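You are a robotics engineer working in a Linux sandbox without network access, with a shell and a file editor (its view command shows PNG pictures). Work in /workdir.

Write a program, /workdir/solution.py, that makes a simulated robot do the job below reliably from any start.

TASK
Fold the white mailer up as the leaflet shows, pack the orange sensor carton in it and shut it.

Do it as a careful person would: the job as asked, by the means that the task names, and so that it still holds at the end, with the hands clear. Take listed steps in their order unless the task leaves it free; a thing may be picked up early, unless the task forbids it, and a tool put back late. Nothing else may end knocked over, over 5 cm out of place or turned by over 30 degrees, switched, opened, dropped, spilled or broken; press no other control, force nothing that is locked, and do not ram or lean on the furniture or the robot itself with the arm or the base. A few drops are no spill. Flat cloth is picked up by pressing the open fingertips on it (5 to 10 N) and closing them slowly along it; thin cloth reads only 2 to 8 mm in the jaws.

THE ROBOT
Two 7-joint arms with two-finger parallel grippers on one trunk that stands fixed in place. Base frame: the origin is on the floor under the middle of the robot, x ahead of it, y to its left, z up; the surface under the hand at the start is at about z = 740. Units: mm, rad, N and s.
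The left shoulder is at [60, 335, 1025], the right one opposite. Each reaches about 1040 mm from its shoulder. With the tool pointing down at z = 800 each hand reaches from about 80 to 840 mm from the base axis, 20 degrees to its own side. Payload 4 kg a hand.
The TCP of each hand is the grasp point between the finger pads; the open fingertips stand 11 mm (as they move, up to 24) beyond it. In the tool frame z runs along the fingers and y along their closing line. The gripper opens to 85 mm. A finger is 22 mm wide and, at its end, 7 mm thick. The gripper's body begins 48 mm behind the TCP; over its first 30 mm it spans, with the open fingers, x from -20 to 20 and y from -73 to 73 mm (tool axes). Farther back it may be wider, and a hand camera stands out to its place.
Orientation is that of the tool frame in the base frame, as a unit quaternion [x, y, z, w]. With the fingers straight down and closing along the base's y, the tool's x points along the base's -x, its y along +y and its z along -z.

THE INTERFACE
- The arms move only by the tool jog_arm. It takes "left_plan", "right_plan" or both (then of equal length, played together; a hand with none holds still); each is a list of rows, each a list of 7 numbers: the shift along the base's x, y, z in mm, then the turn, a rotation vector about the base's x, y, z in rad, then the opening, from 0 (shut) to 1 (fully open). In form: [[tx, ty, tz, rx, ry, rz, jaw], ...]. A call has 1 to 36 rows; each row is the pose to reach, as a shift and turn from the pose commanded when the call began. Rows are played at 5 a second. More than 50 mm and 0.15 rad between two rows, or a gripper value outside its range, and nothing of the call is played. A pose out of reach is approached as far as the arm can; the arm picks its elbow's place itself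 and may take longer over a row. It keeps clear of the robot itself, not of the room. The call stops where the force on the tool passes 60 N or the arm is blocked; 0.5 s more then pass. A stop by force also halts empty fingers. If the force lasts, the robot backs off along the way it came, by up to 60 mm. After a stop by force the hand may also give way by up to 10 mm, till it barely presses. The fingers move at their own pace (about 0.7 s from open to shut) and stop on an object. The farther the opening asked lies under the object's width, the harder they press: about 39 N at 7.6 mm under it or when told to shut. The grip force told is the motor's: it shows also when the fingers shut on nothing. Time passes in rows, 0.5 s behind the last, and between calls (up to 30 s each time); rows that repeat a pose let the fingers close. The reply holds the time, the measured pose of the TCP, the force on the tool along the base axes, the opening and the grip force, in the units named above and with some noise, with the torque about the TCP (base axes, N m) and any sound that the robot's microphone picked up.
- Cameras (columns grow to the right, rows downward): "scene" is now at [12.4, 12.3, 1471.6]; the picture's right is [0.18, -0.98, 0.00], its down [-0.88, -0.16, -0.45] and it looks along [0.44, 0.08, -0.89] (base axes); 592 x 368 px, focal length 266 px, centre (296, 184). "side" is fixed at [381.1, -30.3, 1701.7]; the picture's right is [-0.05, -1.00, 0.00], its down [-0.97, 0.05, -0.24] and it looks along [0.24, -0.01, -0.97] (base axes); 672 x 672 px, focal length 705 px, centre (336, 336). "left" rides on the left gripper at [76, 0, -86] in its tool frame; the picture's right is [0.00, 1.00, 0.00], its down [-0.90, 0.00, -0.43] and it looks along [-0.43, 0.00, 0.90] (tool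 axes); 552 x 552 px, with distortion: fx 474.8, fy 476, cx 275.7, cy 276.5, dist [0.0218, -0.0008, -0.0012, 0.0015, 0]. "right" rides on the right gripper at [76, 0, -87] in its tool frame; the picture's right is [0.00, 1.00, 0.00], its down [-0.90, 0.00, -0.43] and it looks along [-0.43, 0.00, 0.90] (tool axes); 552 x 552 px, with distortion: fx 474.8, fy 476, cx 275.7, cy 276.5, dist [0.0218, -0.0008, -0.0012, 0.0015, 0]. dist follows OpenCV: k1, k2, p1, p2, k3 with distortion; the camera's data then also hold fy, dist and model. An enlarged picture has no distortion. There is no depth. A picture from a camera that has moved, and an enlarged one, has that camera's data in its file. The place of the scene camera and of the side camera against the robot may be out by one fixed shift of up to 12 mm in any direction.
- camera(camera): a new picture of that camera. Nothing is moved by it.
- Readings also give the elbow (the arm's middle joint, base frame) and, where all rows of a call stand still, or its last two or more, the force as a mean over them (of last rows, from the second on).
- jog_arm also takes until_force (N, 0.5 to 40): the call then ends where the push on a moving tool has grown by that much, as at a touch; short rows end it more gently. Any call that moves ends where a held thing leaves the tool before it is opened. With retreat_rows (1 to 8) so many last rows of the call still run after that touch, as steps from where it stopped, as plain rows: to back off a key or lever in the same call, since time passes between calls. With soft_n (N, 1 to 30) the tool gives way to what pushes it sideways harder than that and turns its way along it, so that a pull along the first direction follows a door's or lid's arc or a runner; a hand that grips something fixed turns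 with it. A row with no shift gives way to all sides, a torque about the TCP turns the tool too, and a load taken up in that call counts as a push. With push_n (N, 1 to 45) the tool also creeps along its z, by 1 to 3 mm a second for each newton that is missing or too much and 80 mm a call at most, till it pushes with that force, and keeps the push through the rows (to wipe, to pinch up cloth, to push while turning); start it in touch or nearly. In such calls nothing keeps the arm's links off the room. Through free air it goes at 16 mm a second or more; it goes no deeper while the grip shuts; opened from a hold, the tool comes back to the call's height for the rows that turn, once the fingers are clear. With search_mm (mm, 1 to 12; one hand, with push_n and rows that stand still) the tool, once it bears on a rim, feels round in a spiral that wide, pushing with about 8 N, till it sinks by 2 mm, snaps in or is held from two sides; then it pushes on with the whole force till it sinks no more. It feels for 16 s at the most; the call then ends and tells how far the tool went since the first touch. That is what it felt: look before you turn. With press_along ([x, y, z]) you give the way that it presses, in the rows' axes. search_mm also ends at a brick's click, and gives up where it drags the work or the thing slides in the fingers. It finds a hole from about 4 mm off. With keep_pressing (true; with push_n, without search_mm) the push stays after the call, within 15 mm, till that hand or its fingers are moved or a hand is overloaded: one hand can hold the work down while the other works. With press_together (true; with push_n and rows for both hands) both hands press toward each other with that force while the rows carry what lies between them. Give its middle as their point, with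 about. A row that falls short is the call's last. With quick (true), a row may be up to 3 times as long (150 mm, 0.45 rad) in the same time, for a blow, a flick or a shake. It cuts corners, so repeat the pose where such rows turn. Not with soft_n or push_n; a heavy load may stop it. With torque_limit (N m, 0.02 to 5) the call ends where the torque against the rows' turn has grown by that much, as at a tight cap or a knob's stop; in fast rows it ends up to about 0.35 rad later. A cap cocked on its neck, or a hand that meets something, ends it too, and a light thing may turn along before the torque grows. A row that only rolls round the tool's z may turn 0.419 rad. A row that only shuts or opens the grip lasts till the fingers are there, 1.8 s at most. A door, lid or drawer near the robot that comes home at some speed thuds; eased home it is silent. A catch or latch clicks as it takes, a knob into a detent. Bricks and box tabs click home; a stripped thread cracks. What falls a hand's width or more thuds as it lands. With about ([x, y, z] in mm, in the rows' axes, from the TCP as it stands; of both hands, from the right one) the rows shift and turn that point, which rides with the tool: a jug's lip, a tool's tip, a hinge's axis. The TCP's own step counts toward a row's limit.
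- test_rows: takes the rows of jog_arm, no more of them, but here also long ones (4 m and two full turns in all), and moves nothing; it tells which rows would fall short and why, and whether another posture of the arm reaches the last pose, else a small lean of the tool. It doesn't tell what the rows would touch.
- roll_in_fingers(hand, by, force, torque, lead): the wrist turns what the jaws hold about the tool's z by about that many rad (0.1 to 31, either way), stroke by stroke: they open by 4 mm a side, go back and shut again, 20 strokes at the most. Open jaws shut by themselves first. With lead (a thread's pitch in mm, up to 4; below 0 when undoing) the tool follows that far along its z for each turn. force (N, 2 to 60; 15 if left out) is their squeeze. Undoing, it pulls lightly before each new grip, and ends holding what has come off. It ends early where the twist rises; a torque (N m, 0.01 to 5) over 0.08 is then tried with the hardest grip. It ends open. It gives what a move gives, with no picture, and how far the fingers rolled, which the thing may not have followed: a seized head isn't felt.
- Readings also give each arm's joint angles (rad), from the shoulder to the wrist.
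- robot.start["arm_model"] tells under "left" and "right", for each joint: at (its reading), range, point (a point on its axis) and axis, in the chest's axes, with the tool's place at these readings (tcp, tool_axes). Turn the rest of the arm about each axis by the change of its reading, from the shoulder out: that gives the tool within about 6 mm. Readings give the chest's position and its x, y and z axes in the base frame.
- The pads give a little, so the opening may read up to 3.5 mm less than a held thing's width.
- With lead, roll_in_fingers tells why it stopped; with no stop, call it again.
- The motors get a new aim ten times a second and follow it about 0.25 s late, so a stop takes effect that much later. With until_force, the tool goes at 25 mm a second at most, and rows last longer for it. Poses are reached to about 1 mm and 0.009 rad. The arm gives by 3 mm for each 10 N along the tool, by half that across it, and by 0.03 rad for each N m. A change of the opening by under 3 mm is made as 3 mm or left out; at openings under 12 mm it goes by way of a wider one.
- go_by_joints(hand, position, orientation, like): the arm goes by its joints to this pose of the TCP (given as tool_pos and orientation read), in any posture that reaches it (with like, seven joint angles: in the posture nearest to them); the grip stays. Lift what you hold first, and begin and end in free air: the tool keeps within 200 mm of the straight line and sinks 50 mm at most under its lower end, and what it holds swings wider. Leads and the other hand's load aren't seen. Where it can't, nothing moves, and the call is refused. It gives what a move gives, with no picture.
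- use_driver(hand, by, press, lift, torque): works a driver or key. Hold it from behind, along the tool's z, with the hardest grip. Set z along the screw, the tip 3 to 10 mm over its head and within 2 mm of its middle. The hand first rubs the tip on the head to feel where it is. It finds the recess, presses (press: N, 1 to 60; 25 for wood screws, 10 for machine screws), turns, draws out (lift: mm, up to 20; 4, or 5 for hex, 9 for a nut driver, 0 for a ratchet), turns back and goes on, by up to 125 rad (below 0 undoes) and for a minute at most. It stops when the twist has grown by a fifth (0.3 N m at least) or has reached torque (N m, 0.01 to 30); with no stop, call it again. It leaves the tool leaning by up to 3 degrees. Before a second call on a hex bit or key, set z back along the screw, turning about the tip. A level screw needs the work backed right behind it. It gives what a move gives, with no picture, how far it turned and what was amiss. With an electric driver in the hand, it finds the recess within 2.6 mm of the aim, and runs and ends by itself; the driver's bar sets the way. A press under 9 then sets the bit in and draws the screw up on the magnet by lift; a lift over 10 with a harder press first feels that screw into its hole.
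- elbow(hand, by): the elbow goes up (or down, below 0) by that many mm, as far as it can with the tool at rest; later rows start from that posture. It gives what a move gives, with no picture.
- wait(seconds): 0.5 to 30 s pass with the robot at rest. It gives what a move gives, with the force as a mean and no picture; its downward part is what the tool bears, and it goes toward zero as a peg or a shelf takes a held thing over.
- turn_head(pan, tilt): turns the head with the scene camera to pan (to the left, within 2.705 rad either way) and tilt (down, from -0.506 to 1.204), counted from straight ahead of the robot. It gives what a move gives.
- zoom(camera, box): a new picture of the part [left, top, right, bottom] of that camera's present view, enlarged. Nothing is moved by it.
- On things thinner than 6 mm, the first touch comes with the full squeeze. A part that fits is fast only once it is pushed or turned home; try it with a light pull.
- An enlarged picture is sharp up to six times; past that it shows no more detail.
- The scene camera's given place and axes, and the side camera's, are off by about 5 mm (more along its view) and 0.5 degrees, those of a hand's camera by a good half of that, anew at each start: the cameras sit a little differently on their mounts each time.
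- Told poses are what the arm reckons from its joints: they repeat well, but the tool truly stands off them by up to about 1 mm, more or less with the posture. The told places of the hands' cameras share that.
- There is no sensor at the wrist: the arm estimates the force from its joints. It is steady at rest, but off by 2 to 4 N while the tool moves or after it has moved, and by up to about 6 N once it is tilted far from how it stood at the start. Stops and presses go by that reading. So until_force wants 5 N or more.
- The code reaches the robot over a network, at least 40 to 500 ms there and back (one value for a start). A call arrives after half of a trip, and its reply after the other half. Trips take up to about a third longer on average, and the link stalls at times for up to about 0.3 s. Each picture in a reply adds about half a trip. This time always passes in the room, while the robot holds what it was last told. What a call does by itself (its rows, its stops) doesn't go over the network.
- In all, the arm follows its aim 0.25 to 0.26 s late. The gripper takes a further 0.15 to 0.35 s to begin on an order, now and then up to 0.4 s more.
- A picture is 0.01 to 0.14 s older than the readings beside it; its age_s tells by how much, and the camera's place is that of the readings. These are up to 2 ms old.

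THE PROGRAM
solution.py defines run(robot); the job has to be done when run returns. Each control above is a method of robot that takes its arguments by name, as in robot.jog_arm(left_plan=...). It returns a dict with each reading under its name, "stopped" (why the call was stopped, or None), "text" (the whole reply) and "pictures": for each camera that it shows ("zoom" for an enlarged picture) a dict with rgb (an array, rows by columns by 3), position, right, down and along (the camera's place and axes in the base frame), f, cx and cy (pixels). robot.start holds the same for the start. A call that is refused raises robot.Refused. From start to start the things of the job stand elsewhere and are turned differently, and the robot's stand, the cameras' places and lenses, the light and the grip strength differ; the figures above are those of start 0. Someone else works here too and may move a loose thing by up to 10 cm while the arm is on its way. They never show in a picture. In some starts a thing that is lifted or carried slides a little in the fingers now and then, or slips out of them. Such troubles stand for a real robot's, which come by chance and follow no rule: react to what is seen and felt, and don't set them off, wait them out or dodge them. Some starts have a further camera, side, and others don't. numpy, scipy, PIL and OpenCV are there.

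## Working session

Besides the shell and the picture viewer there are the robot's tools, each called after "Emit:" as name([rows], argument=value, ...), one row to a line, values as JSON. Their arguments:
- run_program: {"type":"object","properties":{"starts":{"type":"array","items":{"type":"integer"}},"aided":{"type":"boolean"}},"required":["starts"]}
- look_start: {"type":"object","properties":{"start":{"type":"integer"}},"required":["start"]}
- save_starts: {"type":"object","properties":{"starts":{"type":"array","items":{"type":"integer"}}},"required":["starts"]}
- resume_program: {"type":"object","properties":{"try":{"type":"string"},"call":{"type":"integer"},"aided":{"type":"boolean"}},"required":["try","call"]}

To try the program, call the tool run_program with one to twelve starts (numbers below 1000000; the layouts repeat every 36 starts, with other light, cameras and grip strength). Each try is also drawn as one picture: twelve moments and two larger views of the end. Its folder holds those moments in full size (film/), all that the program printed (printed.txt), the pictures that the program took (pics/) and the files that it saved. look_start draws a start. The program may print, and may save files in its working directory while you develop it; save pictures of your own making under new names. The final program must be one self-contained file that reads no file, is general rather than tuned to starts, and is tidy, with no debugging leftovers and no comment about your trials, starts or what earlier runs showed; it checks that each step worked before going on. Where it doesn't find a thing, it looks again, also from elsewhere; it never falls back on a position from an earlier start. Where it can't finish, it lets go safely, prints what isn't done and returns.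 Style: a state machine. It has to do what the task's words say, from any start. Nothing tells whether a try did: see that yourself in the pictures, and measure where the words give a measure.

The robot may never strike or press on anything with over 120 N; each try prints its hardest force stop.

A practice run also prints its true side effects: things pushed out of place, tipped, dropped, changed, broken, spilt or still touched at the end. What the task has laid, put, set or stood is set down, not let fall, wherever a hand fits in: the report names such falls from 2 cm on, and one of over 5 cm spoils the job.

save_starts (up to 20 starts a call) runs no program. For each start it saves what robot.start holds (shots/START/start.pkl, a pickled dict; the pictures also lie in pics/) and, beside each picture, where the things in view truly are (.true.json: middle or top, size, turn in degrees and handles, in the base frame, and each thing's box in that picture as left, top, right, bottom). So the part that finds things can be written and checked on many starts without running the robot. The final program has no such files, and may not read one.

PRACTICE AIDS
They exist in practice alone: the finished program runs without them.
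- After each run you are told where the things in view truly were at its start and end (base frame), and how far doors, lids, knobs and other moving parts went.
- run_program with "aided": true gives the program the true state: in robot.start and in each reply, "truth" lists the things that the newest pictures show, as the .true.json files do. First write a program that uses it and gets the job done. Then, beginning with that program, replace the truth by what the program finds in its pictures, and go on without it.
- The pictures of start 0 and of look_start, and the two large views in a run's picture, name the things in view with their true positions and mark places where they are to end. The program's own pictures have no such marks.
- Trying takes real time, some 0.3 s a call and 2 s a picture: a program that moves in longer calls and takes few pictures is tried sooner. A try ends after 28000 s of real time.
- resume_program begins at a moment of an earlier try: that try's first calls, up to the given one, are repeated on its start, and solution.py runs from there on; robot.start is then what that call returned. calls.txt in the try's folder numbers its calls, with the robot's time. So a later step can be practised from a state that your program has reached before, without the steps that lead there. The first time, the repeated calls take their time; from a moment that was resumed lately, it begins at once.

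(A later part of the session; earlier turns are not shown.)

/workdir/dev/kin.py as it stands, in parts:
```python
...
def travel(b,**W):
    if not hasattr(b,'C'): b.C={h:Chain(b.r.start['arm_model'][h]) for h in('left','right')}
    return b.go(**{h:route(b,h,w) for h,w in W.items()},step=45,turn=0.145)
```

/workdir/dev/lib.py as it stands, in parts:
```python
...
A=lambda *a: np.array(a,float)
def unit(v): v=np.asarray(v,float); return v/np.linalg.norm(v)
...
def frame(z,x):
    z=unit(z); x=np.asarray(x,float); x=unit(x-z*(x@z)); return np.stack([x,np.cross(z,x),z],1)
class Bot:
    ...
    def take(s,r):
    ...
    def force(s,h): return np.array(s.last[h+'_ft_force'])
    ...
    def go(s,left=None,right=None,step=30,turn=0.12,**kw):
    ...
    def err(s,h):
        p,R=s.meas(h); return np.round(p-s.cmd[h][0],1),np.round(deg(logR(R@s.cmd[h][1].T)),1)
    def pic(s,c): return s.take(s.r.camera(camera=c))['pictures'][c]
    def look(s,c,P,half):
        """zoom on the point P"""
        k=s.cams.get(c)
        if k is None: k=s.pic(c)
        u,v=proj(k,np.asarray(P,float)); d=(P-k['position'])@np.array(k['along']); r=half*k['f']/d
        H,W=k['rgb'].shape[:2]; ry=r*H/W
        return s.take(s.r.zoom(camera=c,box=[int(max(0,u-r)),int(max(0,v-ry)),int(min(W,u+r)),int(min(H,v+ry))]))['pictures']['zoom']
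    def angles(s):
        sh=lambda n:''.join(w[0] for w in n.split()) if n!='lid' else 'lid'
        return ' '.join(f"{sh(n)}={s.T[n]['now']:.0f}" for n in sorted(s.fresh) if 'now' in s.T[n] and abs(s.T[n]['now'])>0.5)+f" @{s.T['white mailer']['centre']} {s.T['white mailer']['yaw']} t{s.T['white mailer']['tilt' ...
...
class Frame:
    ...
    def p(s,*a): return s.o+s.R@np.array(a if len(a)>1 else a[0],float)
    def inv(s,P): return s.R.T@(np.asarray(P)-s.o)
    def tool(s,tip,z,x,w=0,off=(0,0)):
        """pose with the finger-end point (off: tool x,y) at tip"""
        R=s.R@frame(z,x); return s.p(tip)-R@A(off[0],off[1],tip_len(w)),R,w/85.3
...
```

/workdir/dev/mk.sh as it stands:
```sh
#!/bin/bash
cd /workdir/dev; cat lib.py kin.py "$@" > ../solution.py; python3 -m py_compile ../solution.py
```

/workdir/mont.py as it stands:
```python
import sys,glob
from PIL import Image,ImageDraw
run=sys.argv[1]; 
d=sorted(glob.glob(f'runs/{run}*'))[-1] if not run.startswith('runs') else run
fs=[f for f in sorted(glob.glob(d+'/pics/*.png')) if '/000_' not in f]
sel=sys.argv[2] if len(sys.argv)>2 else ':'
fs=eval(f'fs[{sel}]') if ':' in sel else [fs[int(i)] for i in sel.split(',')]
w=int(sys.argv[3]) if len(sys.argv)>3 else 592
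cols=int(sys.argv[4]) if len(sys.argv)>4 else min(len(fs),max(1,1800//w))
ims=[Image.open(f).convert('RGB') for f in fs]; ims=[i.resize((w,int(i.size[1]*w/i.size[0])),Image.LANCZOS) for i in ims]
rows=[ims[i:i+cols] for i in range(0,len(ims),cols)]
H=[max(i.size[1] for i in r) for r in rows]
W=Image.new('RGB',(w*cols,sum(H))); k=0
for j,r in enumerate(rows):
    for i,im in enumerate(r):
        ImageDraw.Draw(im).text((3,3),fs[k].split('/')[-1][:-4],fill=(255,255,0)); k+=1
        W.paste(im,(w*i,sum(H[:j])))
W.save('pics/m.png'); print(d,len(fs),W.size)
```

Emit:
run_program(starts=[0], aided=true)

```text
start 0: the program ran to its end; ended at 27 s after 14 calls; force stops 0; side effects: none; picture: runs/015_start0/film.png
truly, at the start (base frame, mm): white mailer middle [540.0, -113.0, 741.0], turned -163.0 degrees; orange sensor carton middle [610.0, 83.0, 754.0], turned -105.0 degrees; white mailer inside top [541.0, -116.0, 743.0], turned -163.0 degrees; white mailer left front ear middle [621.0, -8.0, 741.0], turned to -0.0 degrees (shut 90.0, open 0.0); white mailer front wall middle [518.0, -37.0, 741.0], turned to 0.0 degrees (shut 90.0, open 0.0); white mailer right lid wing middle [492.0, -291.0, 741.0], turned to 0.0 degrees (shut 90.0, open 0.0); white mailer right back ear middle [460.0, -218.0, 741.0], turned to 0.0 degrees (shut 90.0, open 0.0); white mailer lid middle [585.0, -263.0, 741.0], turned to -0.0 degrees (shut 90.0, open 0.0); white mailer back wall middle [563.0, -188.0, 741.0], turned to -0.0 degrees (shut 90.0, open 0.0); white mailer right outer wall middle [429.0, -146.0, 741.0], turned to -0.0 degrees (shut 90.0, open 0.0); white mailer right front ear middle [415.0, -69.0, 741.0], turned to -0.0 degrees (shut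 90.0, open 0.0); white mailer right wall top middle [399.0, -155.0, 741.0], turned to -0.0 degrees (shut 90.0, open 0.0); white mailer tuck flap middle [606.0, -333.0, 741.0], turned to -0.0 degrees (shut 90.0, open 0.0); white mailer right inner wall middle [371.0, -163.0, 741.0], turned to -0.0 degrees (shut 90.0, open 0.0); white mailer left outer wall middle [651.0, -79.0, 741.0], turned to -0.0 degrees (shut 90.0, open 0.0); white mailer left wall top middle [681.0, -71.0, 741.0], turned to -0.0 degrees (shut 90.0, open 0.0)
truly, at the end (base frame, mm): white mailer middle [462.0, -114.0, 742.0], turned -113.0 degrees; orange sensor carton middle [575.0, 125.0, 754.0], turned -157.0 degrees; white mailer inside top [466.0, -116.0, 743.0], turned -113.0 degrees; white mailer right wall top middle [405.0, -250.0, 742.0], turned to 0.6 degrees (shut 90.0, open 0.0); white mailer right outer wall middle [417.0, -221.0, 742.0], turned to -0.0 degrees (shut 90.0, open 0.0); white mailer left front ear middle [432.0, 15.0, 742.0], turned to 0.0 degrees (shut 90.0, open 0.0); white mailer right inner wall middle [394.0, -277.0, 742.0], turned to -0.0 degrees (shut 90.0, open 0.0); white mailer right back ear middle [492.0, -243.0, 742.0], turned to 0.1 degrees (shut 90.0, open 0.0); white mailer left outer wall middle [507.0, -7.0, 742.0], turned to 0.1 degrees (shut 90.0, open 0.0); white mailer front wall middle [389.0, -84.0, 742.0], turned to -0.0 degrees (shut 90.0, open 0.0); white mailer right front ear middle [349.0, -183.0, 742.0], turned to 0.0 degrees (shut 90.0, open 0.0); white mailer left wall top middle [519.0, 21.0, 742.0], turned to 0.2 degrees (shut 90.0, open 0.0); white mailer left inner wall middle [530.0, 49.0, 742.0], turned to 0.1 degrees (shut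 90.0, open 0.0); white mailer back wall middle [535.0, -145.0, 742.0], turned to -0.0 degrees (shut 90.0, open 0.0); white mailer right lid wing middle [569.0, -264.0, 742.0], turned to 0.1 degrees (shut 90.0, open 0.0); white mailer left back ear middle [575.0, -45.0, 742.0], turned to 0.1 degrees (shut 90.0, open 0.0)
truly, parts that move: white mailer left front ear turns from 90 (shut) to 0 (open) degrees: -0 at the start, -0 to 0.3 on the way, 0 at the end; white mailer front wall turns from 90 (shut) to 0 (open) degrees: 0 at the start, 0 to 0.1 on the way, -0 at the end; white mailer right lid wing turns from 90 (shut) to 0 (open) degrees: 0 at the start, 0 to 0.1 on the way, 0.1 at the end; white mailer right back ear turns from 90 (shut) to 0 (open) degrees: 0 at the start, 0 to 0.1 on the way, 0.1 at the end; white mailer lid turns from 90 (shut) to 0 (open) degrees: -0 at the start, -0 to -0 on the way, 0 at the end; white mailer back wall turns from 90 (shut) to 0 (open) degrees: -0 at the start, -0 to -0 on the way, -0 at the end; white mailer right outer wall turns from 90 (shut) to 0 (open) degrees: -0 at the start, -0.1 to -0 on the way, -0 at the end; white mailer right front ear turns from 90 (shut) to 0 (open) degrees: -0 at the start, -0 to -0 on the way, 0 at the end
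press [-1.8  2.7  5.7] [-1.1 -0.6  7.2]
drag [3.9 2.5 5.5] [-3.1 -2.3  8.3]  @[535.0, -108.0, 741.0] -152.0 t0 [ 505.  -121.5  740. ] -136.5
drag [3.6 3.7 7.8] [-3.  -3.4  7.2]  @[516.0, -96.0, 741.0] -140.0 t0 [ 470. -130.  740.] -110.0
 @[516.0, -96.0, 742.0] -140.0 t0
press [-1.   1.   7.6] [-0.7 -2.9 12.9]
drag [4.4 0.2 7.2] [ 0.3  5.3 11.5] rwt=1 @[490.0, -108.0, 741.0] -128.0 t0 [ 468. -108.  740.] -115.0
drag [5.7 2.7 7.8] [-1.7  5.6 12.9] rwt=1 @[463.0, -114.0, 741.0] -113.0 t0 [ 420. -120.  740.] -90.0
rwt=1 @[462.0, -114.0, 742.0] -113.0 t0
```

```bash
cd /workdir
cat > dev/ops.py <<'E'
DOWN=A(0,0,-1)
def box(b):
    b.take(b.r.wait(seconds=0.5)); m=b.T['white mailer']; return Frame(m['centre'][0],m['centre'][1],rad(m['yaw']))
def lean(s,beta): return A(-s*np.cos(rad(beta)),0,-np.sin(rad(beta)))
HAND={-1:'left',1:'right'}
both=lambda f:{HAND[s]:f(s) for s in(-1,1)}
def cage(b,M,N,pts,cam):
    def pose(F,s,z,out=0):
        d=unit(A(*pts[s])-A(*pts[-s])); return F.tool((*(pts[s]+d*out),z),DOWN,cam[s])
    travel(b,**both(lambda s:pose(M,s,80,10)))
    b.go(**both(lambda s:[pose(M,s,12,10)]))
    b.go(**both(lambda s:[pose(M,s,0.7,10),pose(M,s,0.7)]),step=5); print('in',b.force('left'),b.force('right'),b.angles())
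    Fs=[Frame(*(M.o+(N.o-M.o)*t)[:2],M.yaw+(N.yaw-M.yaw)*t) for t in np.arange(1,13)/12]
    for k in(0,6):
        b.go(**both(lambda s:[pose(F,s,0.7) for F in Fs[k:k+6]]),step=12,turn=0.06); print('drag',b.force('left'),b.force('right'),b.angles(),Fs[k+5].o,deg(Fs[k+5].yaw))
    b.go(**both(lambda s:[pose(N,s,2,6),pose(N,s,15,8),pose(N,s,80,10)]),step=20); print(b.angles())
def carton(b):
    c=b.T['orange sensor carton']; return Frame(c['centre'][0],c['centre'][1],rad(c['yaw']))
def move_carton(b,h,C,D,x=(1,0,0),z1=0,high=120):
    P=lambda F,z,w:(F.p(0,0,27+z),F.R@frame(DOWN,x),w/85.3)
    travel(b,**{h:P(C,high,75)})
    b.go(**{h:[P(C,20,75),P(C,0,75),P(C,0,37),P(C,0,37)]},step=20); print('grip',b.last[h+'_gripper_width'],b.last[h+'_grip_force'])
    b.go(**{h:[P(C,high,37),P(D,high,37),P(D,z1+10,37)]})
    b.go(**{h:[P(D,z1,37),P(D,z1,55),P(D,z1,55)]},step=4)
    b.go(**{h:[P(D,high,55)]})
def home(b):
    W=Frame(0,0,rad(-90))
    travel(b,**both(lambda s:W.tool((s*300+60,400,220),DOWN,(0,-1,0),30)))
E
cat > dev/e4.py <<'E'
def run(robot):
    b=Bot(robot); M=box(b)
    move_carton(b,'left',carton(b),Frame(720,170,rad(-90)))
    V={-1:A(-113.5,113),1:A(113.5,113)}
    cage(b,M,Frame(420,-100,rad(-90)),V,{-1:(-1,0,0),1:(-1,0,0)})
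    home(b); b.look('scene',A(480,-100,740),330)
E
dev/mk.sh ops.py e4.py
```

```text
(no output)
```

Emit:
run_program(starts=[0], aided=true)

```text
start 0: the program crashed; ended at 16 s after 6 calls; force stops 0; side effects: none; picture: runs/016_start0/film.png
truly, at the start (base frame, mm): white mailer middle [540.0, -113.0, 741.0], turned -163.0 degrees; orange sensor carton middle [610.0, 83.0, 754.0], turned -105.0 degrees; white mailer inside top [541.0, -116.0, 743.0], turned -163.0 degrees; white mailer left front ear middle [621.0, -8.0, 741.0], turned to -0.0 degrees (shut 90.0, open 0.0); white mailer front wall middle [518.0, -37.0, 741.0], turned to 0.0 degrees (shut 90.0, open 0.0); white mailer right lid wing middle [492.0, -291.0, 741.0], turned to 0.0 degrees (shut 90.0, open 0.0); white mailer right back ear middle [460.0, -218.0, 741.0], turned to 0.0 degrees (shut 90.0, open 0.0); white mailer lid middle [585.0, -263.0, 741.0], turned to -0.0 degrees (shut 90.0, open 0.0); white mailer back wall middle [563.0, -188.0, 741.0], turned to -0.0 degrees (shut 90.0, open 0.0); white mailer right outer wall middle [429.0, -146.0, 741.0], turned to -0.0 degrees (shut 90.0, open 0.0); white mailer right front ear middle [415.0, -69.0, 741.0], turned to -0.0 degrees (shut 90.0, open 0.0); white mailer right wall top middle [399.0, -155.0, 741.0], turned to -0.0 degrees (shut 90.0, open 0.0); white mailer tuck flap middle [606.0, -333.0, 741.0], turned to -0.0 degrees (shut 90.0, open 0.0); white mailer right inner wall middle [371.0, -163.0, 741.0], turned to -0.0 degrees (shut 90.0, open 0.0); white mailer left outer wall middle [651.0, -79.0, 741.0], turned to -0.0 degrees (shut 90.0, open 0.0); white mailer left wall top middle [681.0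, -71.0, 741.0], turned to -0.0 degrees (shut 90.0, open 0.0)
truly, at the end (base frame, mm): white mailer middle [540.0, -113.0, 741.0], turned -163.0 degrees; orange sensor carton middle [720.0, 170.0, 754.0], turned -90.0 degrees; white mailer inside top [541.0, -116.0, 743.0], turned -163.0 degrees; white mailer left front ear middle [621.0, -8.0, 741.0], turned to -0.0 degrees (shut 90.0, open 0.0); white mailer left inner wall middle [710.0, -62.0, 741.0], turned to -0.0 degrees (shut 90.0, open 0.0); white mailer left wall top middle [681.0, -71.0, 741.0], turned to -0.0 degrees (shut 90.0, open 0.0); mailer leaflet middle [915.0, -42.0, 873.0], turned -93.0 degrees; white mailer left outer wall middle [651.0, -79.0, 741.0], turned to -0.0 degrees (shut 90.0, open 0.0); white mailer front wall middle [518.0, -37.0, 741.0], turned to 0.0 degrees (shut 90.0, open 0.0); white mailer right lid wing middle [492.0, -291.0, 741.0], turned to 0.0 degrees (shut 90.0, open 0.0); white mailer right back ear middle [460.0, -218.0, 741.0], turned to 0.0 degrees (shut 90.0, open 0.0); white mailer lid middle [585.0, -263.0, 741.0], turned to -0.0 degrees (shut 90.0, open 0.0); white mailer back wall middle [563.0, -188.0, 741.0], turned to -0.0 degrees (shut 90.0, open 0.0); white mailer right outer wall middle [429.0, -146.0, 741.0], turned to -0.0 degrees (shut 90.0, open 0.0); white mailer right wall top middle [399.0, -155.0, 741.0], turned to -0.0 degrees (shut 90.0, open 0.0); white mailer left back ear middle [665.0, -156.0, 741.0], turned to 0.0 degrees (shut 90.0, open 0.0)
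truly, parts that move: white mailer left front ear turns from 90 (shut) to 0 (open) degrees: -0 at the start, -0 to -0 on the way, -0 at the end; white mailer front wall turns from 90 (shut) to 0 (open) degrees: 0 at the start, 0 to 0 on the way, 0 at the end; white mailer right lid wing turns from 90 (shut) to 0 (open) degrees: 0 at the start, 0 to 0 on the way, 0 at the end; white mailer right back ear turns from 90 (shut) to 0 (open) degrees: 0 at the start, 0 to 0 on the way, 0 at the end; white mailer lid turns from 90 (shut) to 0 (open) degrees: -0 at the start, -0 to -0 on the way, -0 at the end; white mailer back wall turns from 90 (shut) to 0 (open) degrees: -0 at the start, -0 to -0 on the way, -0 at the end; white mailer right outer wall turns from 90 (shut) to 0 (open) degrees: -0 at the start, -0 to -0 on the way, -0 at the end; white mailer right front ear turns from 90 (shut) to 0 (open) degrees: -0 at the start, -0 to -0 on the way, -0 at the end
grip 42.0 22.6
Traceback (most recent call last):
  File "solution.py", line 172, in run
    cage(b,M,Frame(420,-100,rad(-90)),V,{-1:(-1,0,0),1:(-1,0,0)})
    ~~~~^^^^^^^^^^^^^^^^^^^^^^^^^^^^^^^^^^^^^^^^^^^^^^^^^^^^^^^^^
  File "solution.py", line 149, in cage
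    travel(b,**both(lambda s:pose(M,s,80,10)))
    ~~~~~~^^^^^^^^^^^^^^^^^^^^^^^^^^^^^^^^^^^^
  File "solution.py", line 139, in travel
    return b.go(**{h:route(b,h,w) for h,w in W.items()},step=45,turn=0.145)
                     ~~~~~^^^^^^^
  File "solution.py", line 134, in route
    if s is None: raise RuntimeError(f'no ik {h} {w[0]}')
                  ^^^^^^^^^^^^^^^^^^^^^^^^^^^^^^^^^^^^^^^
RuntimeError: no ik left [ 691.1 -185.   844.2]
```

```bash
cd /workdir && cat > dev/e4.py <<'E'
def run(robot):
    b=Bot(robot); M=box(b)
    move_carton(b,'left',carton(b),Frame(720,170,rad(-90)))
    V={-1:A(-145.6,-62),1:A(113.5,113)}
    cage(b,M,Frame(420,-100,rad(-90)),V,{-1:(-1,0,0),1:(-1,0,0)})
    home(b); b.look('scene',A(480,-100,740),330)
E
dev/mk.sh ops.py e4.py
```

```text
(no output)
```

Emit:
run_program(starts=[0], aided=true)

```text
start 0: the program ran to its end; ended at 44 s after 15 calls; force stops 0; side effects: none; picture: runs/017_start0/film.png
truly, at the start (base frame, mm): white mailer middle [540.0, -113.0, 741.0], turned -163.0 degrees; orange sensor carton middle [610.0, 83.0, 754.0], turned -105.0 degrees; white mailer inside top [541.0, -116.0, 743.0], turned -163.0 degrees; white mailer left front ear middle [621.0, -8.0, 741.0], turned to -0.0 degrees (shut 90.0, open 0.0); white mailer front wall middle [518.0, -37.0, 741.0], turned to 0.0 degrees (shut 90.0, open 0.0); white mailer right lid wing middle [492.0, -291.0, 741.0], turned to 0.0 degrees (shut 90.0, open 0.0); white mailer right back ear middle [460.0, -218.0, 741.0], turned to 0.0 degrees (shut 90.0, open 0.0); white mailer lid middle [585.0, -263.0, 741.0], turned to -0.0 degrees (shut 90.0, open 0.0); white mailer back wall middle [563.0, -188.0, 741.0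], turned to -0.0 degrees (shut 90.0, open 0.0); white mailer right outer wall middle [429.0, -146.0, 741.0], turned to -0.0 degrees (shut 90.0, open 0.0); white mailer right front ear middle [415.0, -69.0, 741.0], turned to -0.0 degrees (shut 90.0, open 0.0); white mailer right wall top middle [399.0, -155.0, 741.0], turned to -0.0 degrees (shut 90.0, open 0.0); white mailer tuck flap middle [606.0, -333.0, 741.0], turned to -0.0 degrees (shut 90.0, open 0.0); white mailer right inner wall middle [371.0, -163.0, 741.0], turned to -0.0 degrees (shut 90.0, open 0.0); white mailer left outer wall middle [651.0, -79.0, 741.0], turned to -0.0 degrees (shut 90.0, open 0.0); white mailer left wall top middle [681.0, -71.0, 741.0], turned to -0.0 degrees (shut 90.0, open 0.0)
truly, at the end (base frame, mm): white mailer middle [464.0, -99.0, 742.0], turned -112.0 degrees; orange sensor carton middle [720.0, 170.0, 754.0], turned -90.0 degrees; white mailer inside top [468.0, -100.0, 743.0], turned -112.0 degrees; white mailer right inner wall middle [396.0, -262.0, 742.0], turned to -0.0 degrees (shut 90.0, open 0.0); white mailer right wall top middle [408.0, -235.0, 742.0], turned to -0.0 degrees (shut 90.0, open 0.0); blue patch lead middle [512.0, -463.0, 742.0]; white mailer right outer wall middle [420.0, -206.0, 742.0], turned to 0.0 degrees (shut 90.0, open 0.0); white mailer right back ear middle [495.0, -228.0, 742.0], turned to 0.2 degrees (shut 90.0, open 0.0); white mailer right front ear middle [351.0, -168.0, 742.0], turned to 0.0 degrees (shut 90.0, open 0.0); white mailer right lid wing middle [572.0, -248.0, 742.0], turned to 0.1 degrees (shut 90.0, open 0.0); white mailer left front ear middle [433.0, 30.0, 742.0], turned to 0.0 degrees (shut 90.0, open 0.0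); white mailer left inner wall middle [531.0, 64.0, 742.0], turned to -0.0 degrees (shut 90.0, open 0.0); green patch lead middle [513.0, -549.0, 742.0]; blue plug middle [614.0, -440.0, 746.0], turned -90.0 degrees; white mailer left wall top middle [520.0, 37.0, 742.0], turned to 0.0 degrees (shut 90.0, open 0.0); white mailer left outer wall middle [508.0, 8.0, 742.0], turned to 0.0 degrees (shut 90.0, open 0.0)
truly, parts that move: white mailer left front ear turns from 90 (shut) to 0 (open) degrees: -0 at the start, -0 to 0.1 on the way, 0 at the end; white mailer front wall turns from 90 (shut) to 0 (open) degrees: 0 at the start, 0 to 0 on the way, -0 at the end; white mailer right lid wing turns from 90 (shut) to 0 (open) degrees: 0 at the start, 0 to 0.1 on the way, 0.1 at the end; white mailer right back ear turns from 90 (shut) to 0 (open) degrees: 0 at the start, 0 to 0.2 on the way, 0.2 at the end; white mailer lid turns from 90 (shut) to 0 (open) degrees: -0 at the start, -0 to -0 on the way, 0 at the end; white mailer back wall turns from 90 (shut) to 0 (open) degrees: -0 at the start, -0 to -0 on the way, -0 at the end; white mailer right outer wall turns from 90 (shut) to 0 (open) degrees: -0 at the start, -0 to -0 on the way, 0 at the end; white mailer right front ear turns from 90 (shut) to 0 (open) degrees: -0 at the start, -0 to -0 on the way, 0 at the end
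grip 42.0 22.6
in [1.6 2.6 0.7] [-1.2 -0.8  1.6]  @[540.0, -113.0, 741.0] -163.0 t0
drag [ 1.6  1.8 -0.6] [-4.2 -2.1  6.5]  @[486.0, -119.0, 742.0] -132.0 t0 [ 480.  -106.5  740. ] -126.50000000000001
drag [ 0.6  1.3 -0.9] [-1.8 -4.   6.8]  @[464.0, -99.0, 742.0] -113.0 t0 [ 420. -100.  740.] -90.0
 @[464.0, -99.0, 742.0] -112.0 t0
```

View /workdir/runs/017_start0/film.png

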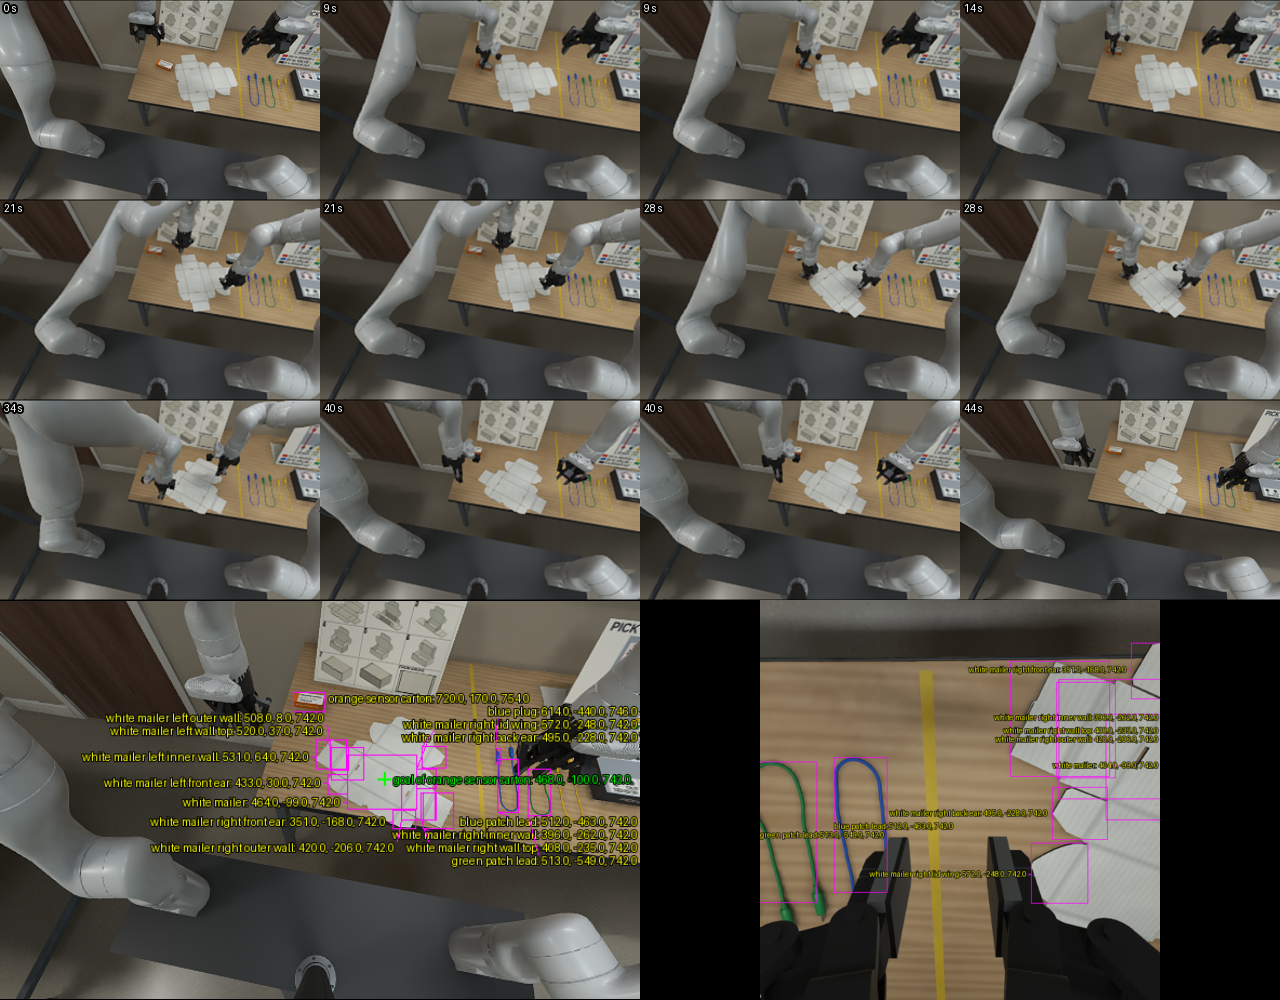

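```bash
cd /workdir && cat runs/017_start0/calls.txt | cut -c1-200; ls runs/017_start0/film runs/017_start0/pics
```

```text
1 1.1 s wait
2 5.0 s jog_arm
3 8.7 s jog_arm
4 12.1 s jog_arm
5 14.0 s jog_arm
6 15.4 s jog_arm
7 20.9 s jog_arm
8 22.3 s jog_arm
9 24.0 s jog_arm
10 28.2 s jog_arm
11 32.5 s jog_arm
12 34.4 s jog_arm
13 39.8 s jog_arm
14 43.9 s jog_arm
15 44.0 s zoom
runs/017_start0/film:
00_0s.png
01_9s.png
02_9s.png
03_14s.png
04_21s.png
05_21s.png
06_28s.png
07_28s.png
08_34s.png
09_40s.png
10_40s.png
11_44s.png

runs/017_start0/pics:
000_left.json
000_left.png
000_right.json
000_right.png
000_scene.json
000_scene.png
000_side.json
000_side.png
021_zoom.json
021_zoom.png
```

```bash
cd /workdir
cat > dev/ops.py <<'E'
DOWN=A(0,0,-1); EX,EY,EZ=np.eye(3)
def box(b):
    b.take(b.r.wait(seconds=0.5)); m=b.T['white mailer']; return Frame(m['centre'][0],m['centre'][1],rad(m['yaw']))
def lean(s,beta): return A(-s*np.cos(rad(beta)),0,-np.sin(rad(beta)))
HAND={-1:'left',1:'right'}
both=lambda f:{HAND[s]:f(s) for s in(-1,1)}
def pad(F,p,z,cam,w,toward=None,jaw=None):
    """pose with the tip edge of the pad that lies `toward` (None: the middle) at p"""
    R=frame(z,cam); off=0 if toward is None else np.sign(R[:,1]@toward)*w/2
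    P,R,j=F.tool(p,z,cam,w,(0,off)); return P,R,(j if jaw is None else jaw)
def say(b,*a): print(f"{b.last['clock']:.0f}",*a,'L',b.force('left'),f"{b.last['left_gripper_width']:.1f}",'R',b.force('right'),f"{b.last['right_gripper_width']:.1f}",b.angles())
def snap(b,M,half=230): b.look('scene',M.p(0,30,40),half)
def carton(b):
    c=b.T['orange sensor carton']; return Frame(c['centre'][0],c['centre'][1],rad(c['yaw']))
def move_carton(b,h,C,D,x=(1,0,0),z1=0,high=120):
    P=lambda F,z,w:(F.p(0,0,27+z),F.R@frame(DOWN,x),w/85.3)
    travel(b,**{h:P(C,high,75)})
    b.go(**{h:[P(C,20,75),P(C,0,75),P(C,0,37),P(C,0,37)]},step=20); print('grip',b.last[h+'_gripper_width'],b.last[h+'_grip_force'])
    b.go(**{h:[P(C,high,37),P(D,high,37),P(D,z1+10,37)]})
    b.go(**{h:[P(D,z1,37),P(D,z1,55),P(D,z1,55)]},step=4)
    b.go(**{h:[P(D,high,55)]})
W0=Frame(0,0,rad(-90))
def home_pose(s): return W0.tool((s*280+60,400,240),DOWN,(0,-1,0),30)
def home(b): travel(b,**both(home_pose))
def hold_pose(M,s,x,y,z,beta=50):
    """shut fingers leaning to the hand's own side"""
    return W0.tool(W0.inv(M.p(x,y,z+7*np.cos(rad(beta)))),lean(s,beta),(0,-1,0))
def lift(b,h,M,edge,out,R,cam,w=60,push=7.5,top=45):
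    """friction lift of a flat panel whose free edge is at `edge`, R from its hinge"""
    z=DOWN*np.cos(rad(5))-out*np.sin(rad(5)); H=edge-out*R
    P=lambda r,a,dz=0:pad(M,H+out*r*np.cos(rad(a))+EZ*(r*np.sin(rad(a))+dz+0.6),z,cam,w,out)
    return P,[P(R+5,0)],[P(R-push,0)]+[P(R-push,a) for a in np.arange(5,top+1,5)]
def front_wall(b,M,s,N,cam):
    h,g=HAND[s],HAND[-s]; x=28*cam[0]
    P,near,arc=lift(b,h,M,A(x,-106.7,0),-EY,55.2,cam)
    travel(b,**{h:P(60,0,120),g:hold_pose(M,-s,x,35,120)})
    b.go(**{h:[P(60,0,8)],g:[hold_pose(M,-s,x,35,12)]})
    b.go(**{h:near,g:[hold_pose(M,-s,x,35,-5)]},step=5); say(b,'down')
    b.go(**{h:arc[:1]},step=4); say(b,'push')
    b.go(**{h:arc[1:]},step=5); say(b,'arc'); snap(b,M)
    Q=lambda F,a,w=3,jaw=0,r=28:pad(F,A(x,-51.5-r*np.cos(rad(a)),1.5+r*np.sin(rad(a))),A(0,np.cos(rad(a)),-np.sin(rad(a))),cam,w,None,jaw)
    b.go(**{h:[pad(M,A(x,-72,30),DOWN,cam,44,-EY),pad(M,A(x,-60,29),DOWN,cam,20,-EY),Q(M,90),Q(M,90)]},step=5); say(b,'pinch')
    b.go(**{g:[hold_pose(M,-s,x,35,30),hold_pose(M,-s,x,35,150)]}); travel(b,**{g:home_pose(-s)})
    Fs=[Frame(*(M.o+(N.o-M.o)*t)[:2],M.yaw+(N.yaw-M.yaw)*t) for t in np.arange(1,13)/12]
    b.go(**{h:[Q(F,90) for F in Fs]},step=15,turn=0.08); say(b,'moved')
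    b.go(**{h:[Q(N,a) for a in(100,110,120,130)]},turn=0.08); say(b,130)
    for a in(135,140,145): b.go(**{h:[Q(N,a)]},turn=0.08); say(b,a,b.last[h+'_ft_torque'])
    snap(b,N); b.take(b.r.wait(seconds=9)); say(b,'held')
    b.go(**{h:[Q(N,a) for a in(130,120,110,100,90,85)]+[Q(N,85,30,None)]*2+[Q(N,85,30,None,120)]},turn=0.12); say(b,'free')
E
cat > dev/e4.py <<'E'
def run(robot):
    b=Bot(robot); M=box(b)
    move_carton(b,'left',carton(b),Frame(720,170,rad(-90)))
    front_wall(b,M,-1,Frame(450,-100,rad(-90)),A(-1,0,0))
    home(b); snap(b,box(b)); say(b)
E
dev/mk.sh ops.py e4.py
```

```text
(no output)
```

Emit:
run_program(starts=[0], aided=true)

```text
start 0: the program crashed; ended at 44 s after 20 calls; force stops 0; side effects: none; picture: runs/018_start0/film.png
truly, at the start (base frame, mm): white mailer middle [540.0, -113.0, 741.0], turned -163.0 degrees; orange sensor carton middle [610.0, 83.0, 754.0], turned -105.0 degrees; white mailer inside top [541.0, -116.0, 743.0], turned -163.0 degrees; white mailer left front ear middle [621.0, -8.0, 741.0], turned to -0.0 degrees (shut 90.0, open 0.0); white mailer front wall middle [518.0, -37.0, 741.0], turned to 0.0 degrees (shut 90.0, open 0.0); white mailer right lid wing middle [492.0, -291.0, 741.0], turned to 0.0 degrees (shut 90.0, open 0.0); white mailer right back ear middle [460.0, -218.0, 741.0], turned to 0.0 degrees (shut 90.0, open 0.0); white mailer lid middle [585.0, -263.0, 741.0], turned to -0.0 degrees (shut 90.0, open 0.0); white mailer back wall middle [563.0, -188.0, 741.0], turned to -0.0 degrees (shut 90.0, open 0.0); white mailer right outer wall middle [429.0, -146.0, 741.0], turned to -0.0 degrees (shut 90.0, open 0.0); white mailer right front ear middle [415.0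, -69.0, 741.0], turned to -0.0 degrees (shut 90.0, open 0.0); white mailer right wall top middle [399.0, -155.0, 741.0], turned to -0.0 degrees (shut 90.0, open 0.0); white mailer tuck flap middle [606.0, -333.0, 741.0], turned to -0.0 degrees (shut 90.0, open 0.0); white mailer right inner wall middle [371.0, -163.0, 741.0], turned to -0.0 degrees (shut 90.0, open 0.0); white mailer left outer wall middle [651.0, -79.0, 741.0], turned to -0.0 degrees (shut 90.0, open 0.0); white mailer left wall top middle [681.0, -71.0, 741.0], turned to -0.0 degrees (shut 90.0, open 0.0)
truly, at the end (base frame, mm): white mailer middle [540.0, -113.0, 742.0], turned -163.0 degrees; orange sensor carton middle [720.0, 170.0, 754.0], turned -90.0 degrees; white mailer inside top [541.0, -116.0, 743.0], turned -163.0 degrees; white mailer right front ear middle [415.0, -69.0, 742.0], turned to 0.0 degrees (shut 90.0, open 0.0); white mailer right outer wall middle [429.0, -146.0, 742.0], turned to 0.0 degrees (shut 90.0, open 0.0); white mailer front wall middle [518.0, -37.0, 742.0], turned to -0.0 degrees (shut 90.0, open 0.0); white mailer right wall top middle [399.0, -155.0, 742.0], turned to -0.0 degrees (shut 90.0, open 0.0); white mailer right inner wall middle [371.0, -163.0, 742.0], turned to -0.0 degrees (shut 90.0, open 0.0); white mailer right back ear middle [460.0, -218.0, 742.0], turned to 0.0 degrees (shut 90.0, open 0.0); white mailer back wall middle [563.0, -188.0, 742.0], turned to 0.0 degrees (shut 90.0, open 0.0); white mailer left front ear middle [621.0, -8.0, 742.0], turned to 0.0 degrees (shut 90.0, open 0.0); white mailer left outer wall middle [651.0, -79.0, 742.0], turned to 0.0 degrees (shut 90.0, open 0.0); white mailer right lid wing middle [492.0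, -291.0, 742.0], turned to -0.0 degrees (shut 90.0, open 0.0); white mailer lid middle [585.0, -263.0, 742.0], turned to -0.0 degrees (shut 90.0, open 0.0); white mailer left back ear middle [665.0, -156.0, 742.0], turned to 0.0 degrees (shut 90.0, open 0.0); white mailer left wall top middle [681.0, -71.0, 742.0], turned to -0.0 degrees (shut 90.0, open 0.0)
truly, parts that move: white mailer left front ear turns from 90 (shut) to 0 (open) degrees: -0 at the start, -0 to -0 on the way, 0 at the end; white mailer front wall turns from 90 (shut) to 0 (open) degrees: 0 at the start, 0 to 0 on the way, -0 at the end; white mailer right lid wing turns from 90 (shut) to 0 (open) degrees: 0 at the start, 0 to 0 on the way, -0 at the end; white mailer right back ear turns from 90 (shut) to 0 (open) degrees: 0 at the start, 0 to 0 on the way, 0 at the end; white mailer lid turns from 90 (shut) to 0 (open) degrees: -0 at the start, -0 to -0 on the way, -0 at the end; white mailer back wall turns from 90 (shut) to 0 (open) degrees: -0 at the start, -0 to -0 on the way, 0 at the end; white mailer right outer wall turns from 90 (shut) to 0 (open) degrees: -0 at the start, -0 to -0 on the way, 0 at the end; white mailer right front ear turns from 90 (shut) to 0 (open) degrees: -0 at the start, -0 to -0 on the way, 0 at the end
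grip 42.0 22.6
22 down L [0.1 0.6 2.8] 60.3 R [-2.8 -4.  13. ] 0.0  @[540.0, -113.0, 741.0] -163.0 t0
24 push L [0.  4.4 3.5] 60.9 R [-2.7 -4.1 13.1] 0.0  @[540.0, -113.0, 741.0] -163.0 t0
26 arc L [ 0.8  3.  -0.1] 60.3 R [-2.7 -3.9 13.1] 0.0  @[540.0, -113.0, 741.0] -163.0 t0
28 pinch L [0.5 1.7 1.4] 0.0 R [-2.6 -3.8 13.1] 0.0  @[540.0, -113.0, 741.0] -163.0 t0
38 moved L [1.9 2.  0.3] 0.0 R [ 0.5 -0.5  0.4] 29.9  @[540.0, -113.0, 742.0] -163.0 t0
41 130 L [2.2 0.5 1.2] 0.0 R [-0.5 -0.4  1.7] 29.9  @[540.0, -113.0, 742.0] -163.0 t0
42 135 [-0.07, 0.01, 0.09] L [2.1 0.3 1.3] 0.0 R [0.1 0.  0.9] 29.9  @[540.0, -113.0, 742.0] -163.0 t0
43 140 [-0.23, -0.02, 0.08] L [1.6 0.3 1. ] 0.0 R [ 0.5 -0.6  0.9] 29.9  @[540.0, -113.0, 742.0] -163.0 t0
  NOTE ['left hand out of reach, approached as far as the arm can: row 2 (row 2: joint 6 at its end (1 is at the shoulder); short by 4.0 mm and 0.087 rad)']
Traceback (most recent call last):
  File "solution.py", line 192, in run
    front_wall(b,M,-1,Frame(450,-100,rad(-90)),A(-1,0,0))
    ~~~~~~~~~~^^^^^^^^^^^^^^^^^^^^^^^^^^^^^^^^^^^^^^^^^^^
  File "solution.py", line 186, in front_wall
    for a in(135,140,145): b.go(**{h:[Q(N,a)]},turn=0.08); say(b,a,b.last[h+'_ft_torque'])
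                           ~~~~^^^^^^^^^^^^^^^^^^^^^^^^^^
  File "solution.py", line 68, in go
    if any('out of reach' in l or 'short by' in l for l in extra): raise RuntimeError('short')
                                                                   ^^^^^^^^^^^^^^^^^^^^^^^^^^^
RuntimeError: short
```

```bash
cd /workdir && cat runs/018_start0/calls.txt | tr '\n' ';'; cat > dev/e5.py <<'E'
def run(robot):
    b=Bot(robot); M=Frame(540,-113,rad(-163.3)); cam=A(-1,0,0); x=-28; h,g='left','right'
    P,near,arc=lift(b,h,M,A(x,-106.7,0),-EY,55.2,cam)
    travel(b,**{h:P(60,0,120),g:hold_pose(M,1,x,35,120)})
    b.go(**{h:[P(60,0,8)],g:[hold_pose(M,1,x,35,12)]})
    b.go(**{h:near,g:[hold_pose(M,1,x,35,-7)]},step=5); say(b,'down',b.err(h))
    b.pic('left')
    for r in(57,54,51,48,45,42,39):
        b.go(**{h:[P(r,0)]},step=4); say(b,r,M.R.T@b.err(h)[0],b.err(h)[1])
    b.pic('left'); b.look('scene',M.p(x,-80,20),80)
    for a in(5,10,20,30):
        b.go(**{h:[P(39,a)]},step=4); say(b,a,M.R.T@b.err(h)[0],b.err(h)[1])
    b.pic('left')
E
dev/mk.sh ops.py e5.py
```

```text
1 1.1 s wait;2 5.0 s jog_arm;3 8.7 s jog_arm;4 12.1 s jog_arm;5 14.0 s jog_arm;6 15.4 s jog_arm;7 19.3 s jog_arm;8 20.8 s jog_arm;9 22.3 s jog_arm;10 23.8 s jog_arm;11 26.2 s jog_arm;12 26.4 s zoom;13 28.1 s jog_arm;14 30.0 s jog_arm;15 32.4 s jog_arm;16 38.0 s jog_arm;17 41.0 s jog_arm;18 42.1 s jog_arm;19 43.2 s jog_arm;20 44.2 s jog_arm;
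```

Emit:
resume_program(try="runs/018_start0", call=6, aided=true)

```text
start 0: the program ran to its end; ended at 33 s after 19 calls; force stops 0; side effects: mailer is still touched; picture: runs/019_start0/film.png
truly, at the start (base frame, mm): white mailer middle [540.0, -113.0, 741.0], turned -163.0 degrees; orange sensor carton middle [610.0, 83.0, 754.0], turned -105.0 degrees; white mailer inside top [541.0, -116.0, 743.0], turned -163.0 degrees; white mailer left front ear middle [621.0, -8.0, 741.0], turned to -0.0 degrees (shut 90.0, open 0.0); white mailer front wall middle [518.0, -37.0, 741.0], turned to 0.0 degrees (shut 90.0, open 0.0); white mailer right lid wing middle [492.0, -291.0, 741.0], turned to 0.0 degrees (shut 90.0, open 0.0); white mailer right back ear middle [460.0, -218.0, 741.0], turned to 0.0 degrees (shut 90.0, open 0.0); white mailer lid middle [585.0, -263.0, 741.0], turned to -0.0 degrees (shut 90.0, open 0.0); white mailer back wall middle [563.0, -188.0, 741.0], turned to -0.0 degrees (shut 90.0, open 0.0); white mailer right outer wall middle [429.0, -146.0, 741.0], turned to -0.0 degrees (shut 90.0, open 0.0); white mailer right front ear middle [415.0, -69.0, 741.0], turned to -0.0 degrees (shut 90.0, open 0.0); white mailer right wall top middle [399.0, -155.0, 741.0], turned to -0.0 degrees (shut 90.0, open 0.0); white mailer tuck flap middle [606.0, -333.0, 741.0], turned to -0.0 degrees (shut 90.0, open 0.0); white mailer right inner wall middle [371.0, -163.0, 741.0], turned to -0.0 degrees (shut 90.0, open 0.0); white mailer left outer wall middle [651.0, -79.0, 741.0], turned to -0.0 degrees (shut 90.0, open 0.0); white mailer left wall top middle [681.0, -71.0, 741.0], turned to -0.0 degrees (shut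 90.0, open 0.0)
truly, at the end (base frame, mm): white mailer middle [541.0, -112.0, 741.0], turned -163.0 degrees; orange sensor carton middle [720.0, 170.0, 754.0], turned -90.0 degrees; white mailer inside top [542.0, -116.0, 743.0], turned -163.0 degrees; white mailer back wall middle [563.0, -188.0, 741.0], turned to 0.0 degrees (shut 90.0, open 0.0); white mailer front wall middle [518.0, -37.0, 742.0], turned to -0.0 degrees (shut 90.0, open 0.0); white mailer left back ear middle [666.0, -156.0, 741.0], turned to 0.0 degrees (shut 90.0, open 0.0); white mailer left front ear middle [621.0, -7.0, 742.0], turned to 0.0 degrees (shut 90.0, open 0.0); white mailer left outer wall middle [652.0, -79.0, 742.0], turned to 0.0 degrees (shut 90.0, open 0.0); white mailer lid middle [585.0, -262.0, 742.0], turned to -0.0 degrees (shut 90.0, open 0.0); white mailer left lid wing middle [678.0, -235.0, 742.0], turned to 0.0 degrees (shut 90.0, open 0.0); white mailer right back ear middle [460.0, -217.0, 742.0], turned to 0.0 degrees (shut 90.0, open 0.0); white mailer left wall top middle [681.0, -70.0, 742.0], turned to -0.0 degrees (shut 90.0, open 0.0); white mailer right front ear middle [416.0, -69.0, 742.0], turned to -0.0 degrees (shut 90.0, open 0.0); white mailer right outer wall middle [429.0, -146.0, 742.0], turned to 0.0 degrees (shut 90.0, open 0.0); white mailer right lid wing middle [493.0, -291.0, 742.0], turned to -0.0 degrees (shut 90.0, open 0.0); white mailer left inner wall middle [710.0, -62.0, 742.0], turned to -0.0 degrees (shut 90.0, open 0.0)
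truly, parts that move: white mailer left front ear turns from 90 (shut) to 0 (open) degrees: -0 at the start, -0 to -0 on the way, 0 at the end; white mailer front wall turns from 90 (shut) to 0 (open) degrees: 0 at the start, 0 to 0 on the way, -0 at the end; white mailer right lid wing turns from 90 (shut) to 0 (open) degrees: 0 at the start, 0 to 0 on the way, -0 at the end; white mailer right back ear turns from 90 (shut) to 0 (open) degrees: 0 at the start, 0 to 0 on the way, 0 at the end; white mailer lid turns from 90 (shut) to 0 (open) degrees: -0 at the start, -0 to -0 on the way, -0 at the end; white mailer back wall turns from 90 (shut) to 0 (open) degrees: -0 at the start, -0 to -0 on the way, 0 at the end; white mailer right outer wall turns from 90 (shut) to 0 (open) degrees: -0 at the start, -0 to -0 on the way, 0 at the end; white mailer right front ear turns from 90 (shut) to 0 (open) degrees: -0 at the start, -0 to -0 on the way, -0 at the end
22 down (array([ 0.3, -0.3,  0.6]), array([-0.1,  0.1, -0.1])) L [0.5 1.5 2.2] 60.3 R [-3.8 -3.7 15. ] 0.0  @[540.0, -112.0, 741.0] -163.0 t0
23 57 [-1.2  0.2  0. ] [-0.1  0.1 -0.1] L [-0.9  2.   0.1] 60.3 R [-3.6 -3.6 15.1] 0.0  @[540.0, -112.0, 741.0] -163.0 t0
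24 54 [-0.6 -0.1  1.4] [-0.   0.1 -0.1] L [0.8 3.1 2.1] 60.3 R [-3.6 -3.6 15.1] 0.0  @[540.0, -112.0, 741.0] -163.0 t0
25 51 [-0.9 -1.   2. ] [ 0.2  0.2 -0. ] L [0.6 3.8 3.1] 60.9 R [-3.5 -3.6 15. ] 0.0  @[540.0, -112.0, 741.0] -163.0 t0
26 48 [-0.9  0.2  2.2] [ 0.2  0.1 -0.1] L [0.1 4.4 3.8] 60.9 R [-3.4 -3.7 15. ] 0.0  @[540.0, -112.0, 741.0] -163.0 t0
27 45 [-0.6 -0.3  2.4] [ 0.2  0.1 -0.1] L [-0.7  3.8  4.4] 60.9 R [-3.5 -3.6 14.9] 0.0  @[541.0, -112.0, 741.0] -163.0 t0
28 42 [-0.3 -0.1  2.2] [ 0.1  0.2 -0.1] L [-0.7  3.9  3.9] 60.9 R [-3.4 -3.7 15. ] 0.0  @[541.0, -112.0, 741.0] -163.0 t0
29 39 [-1.  -0.3  2.3] [ 0.1  0.2 -0.1] L [-0.2  3.1  4.3] 60.9 R [-3.4 -3.6 15. ] 0.0  @[541.0, -112.0, 741.0] -163.0 t0
30 5 [-0.5  1.1 -0.2] [-0.1  0.1 -0.1] L [1.  1.2 0.7] 60.3 R [-3.5 -3.6 15.1] 0.0  @[541.0, -112.0, 741.0] -163.0 t0
31 10 [-0.4  0.3  0.3] [-0.1  0.  -0.1] L [ 1.4  2.6 -0.2] 60.3 R [-3.4 -3.5 15.1] 0.0  @[541.0, -112.0, 741.0] -163.0 t0
32 20 [-1.   0.6  0.5] [-0.1  0.  -0.1] L [ 0.6  3.8 -0.2] 60.3 R [-3.3 -3.5 15.1] 0.0  @[541.0, -112.0, 741.0] -163.0 t0
33 30 [-1.3  0.3  0.3] [-0.1  0.  -0.1] L [ 0.6  2.3 -0.7] 60.3 R [-3.3 -3.5 15. ] 0.0  @[541.0, -112.0, 741.0] -163.0 t0
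```

```bash
cd /workdir && python3 mont.py 019 : 800 2
```

```text
runs/019_start0 5 (1600, 2097)
```

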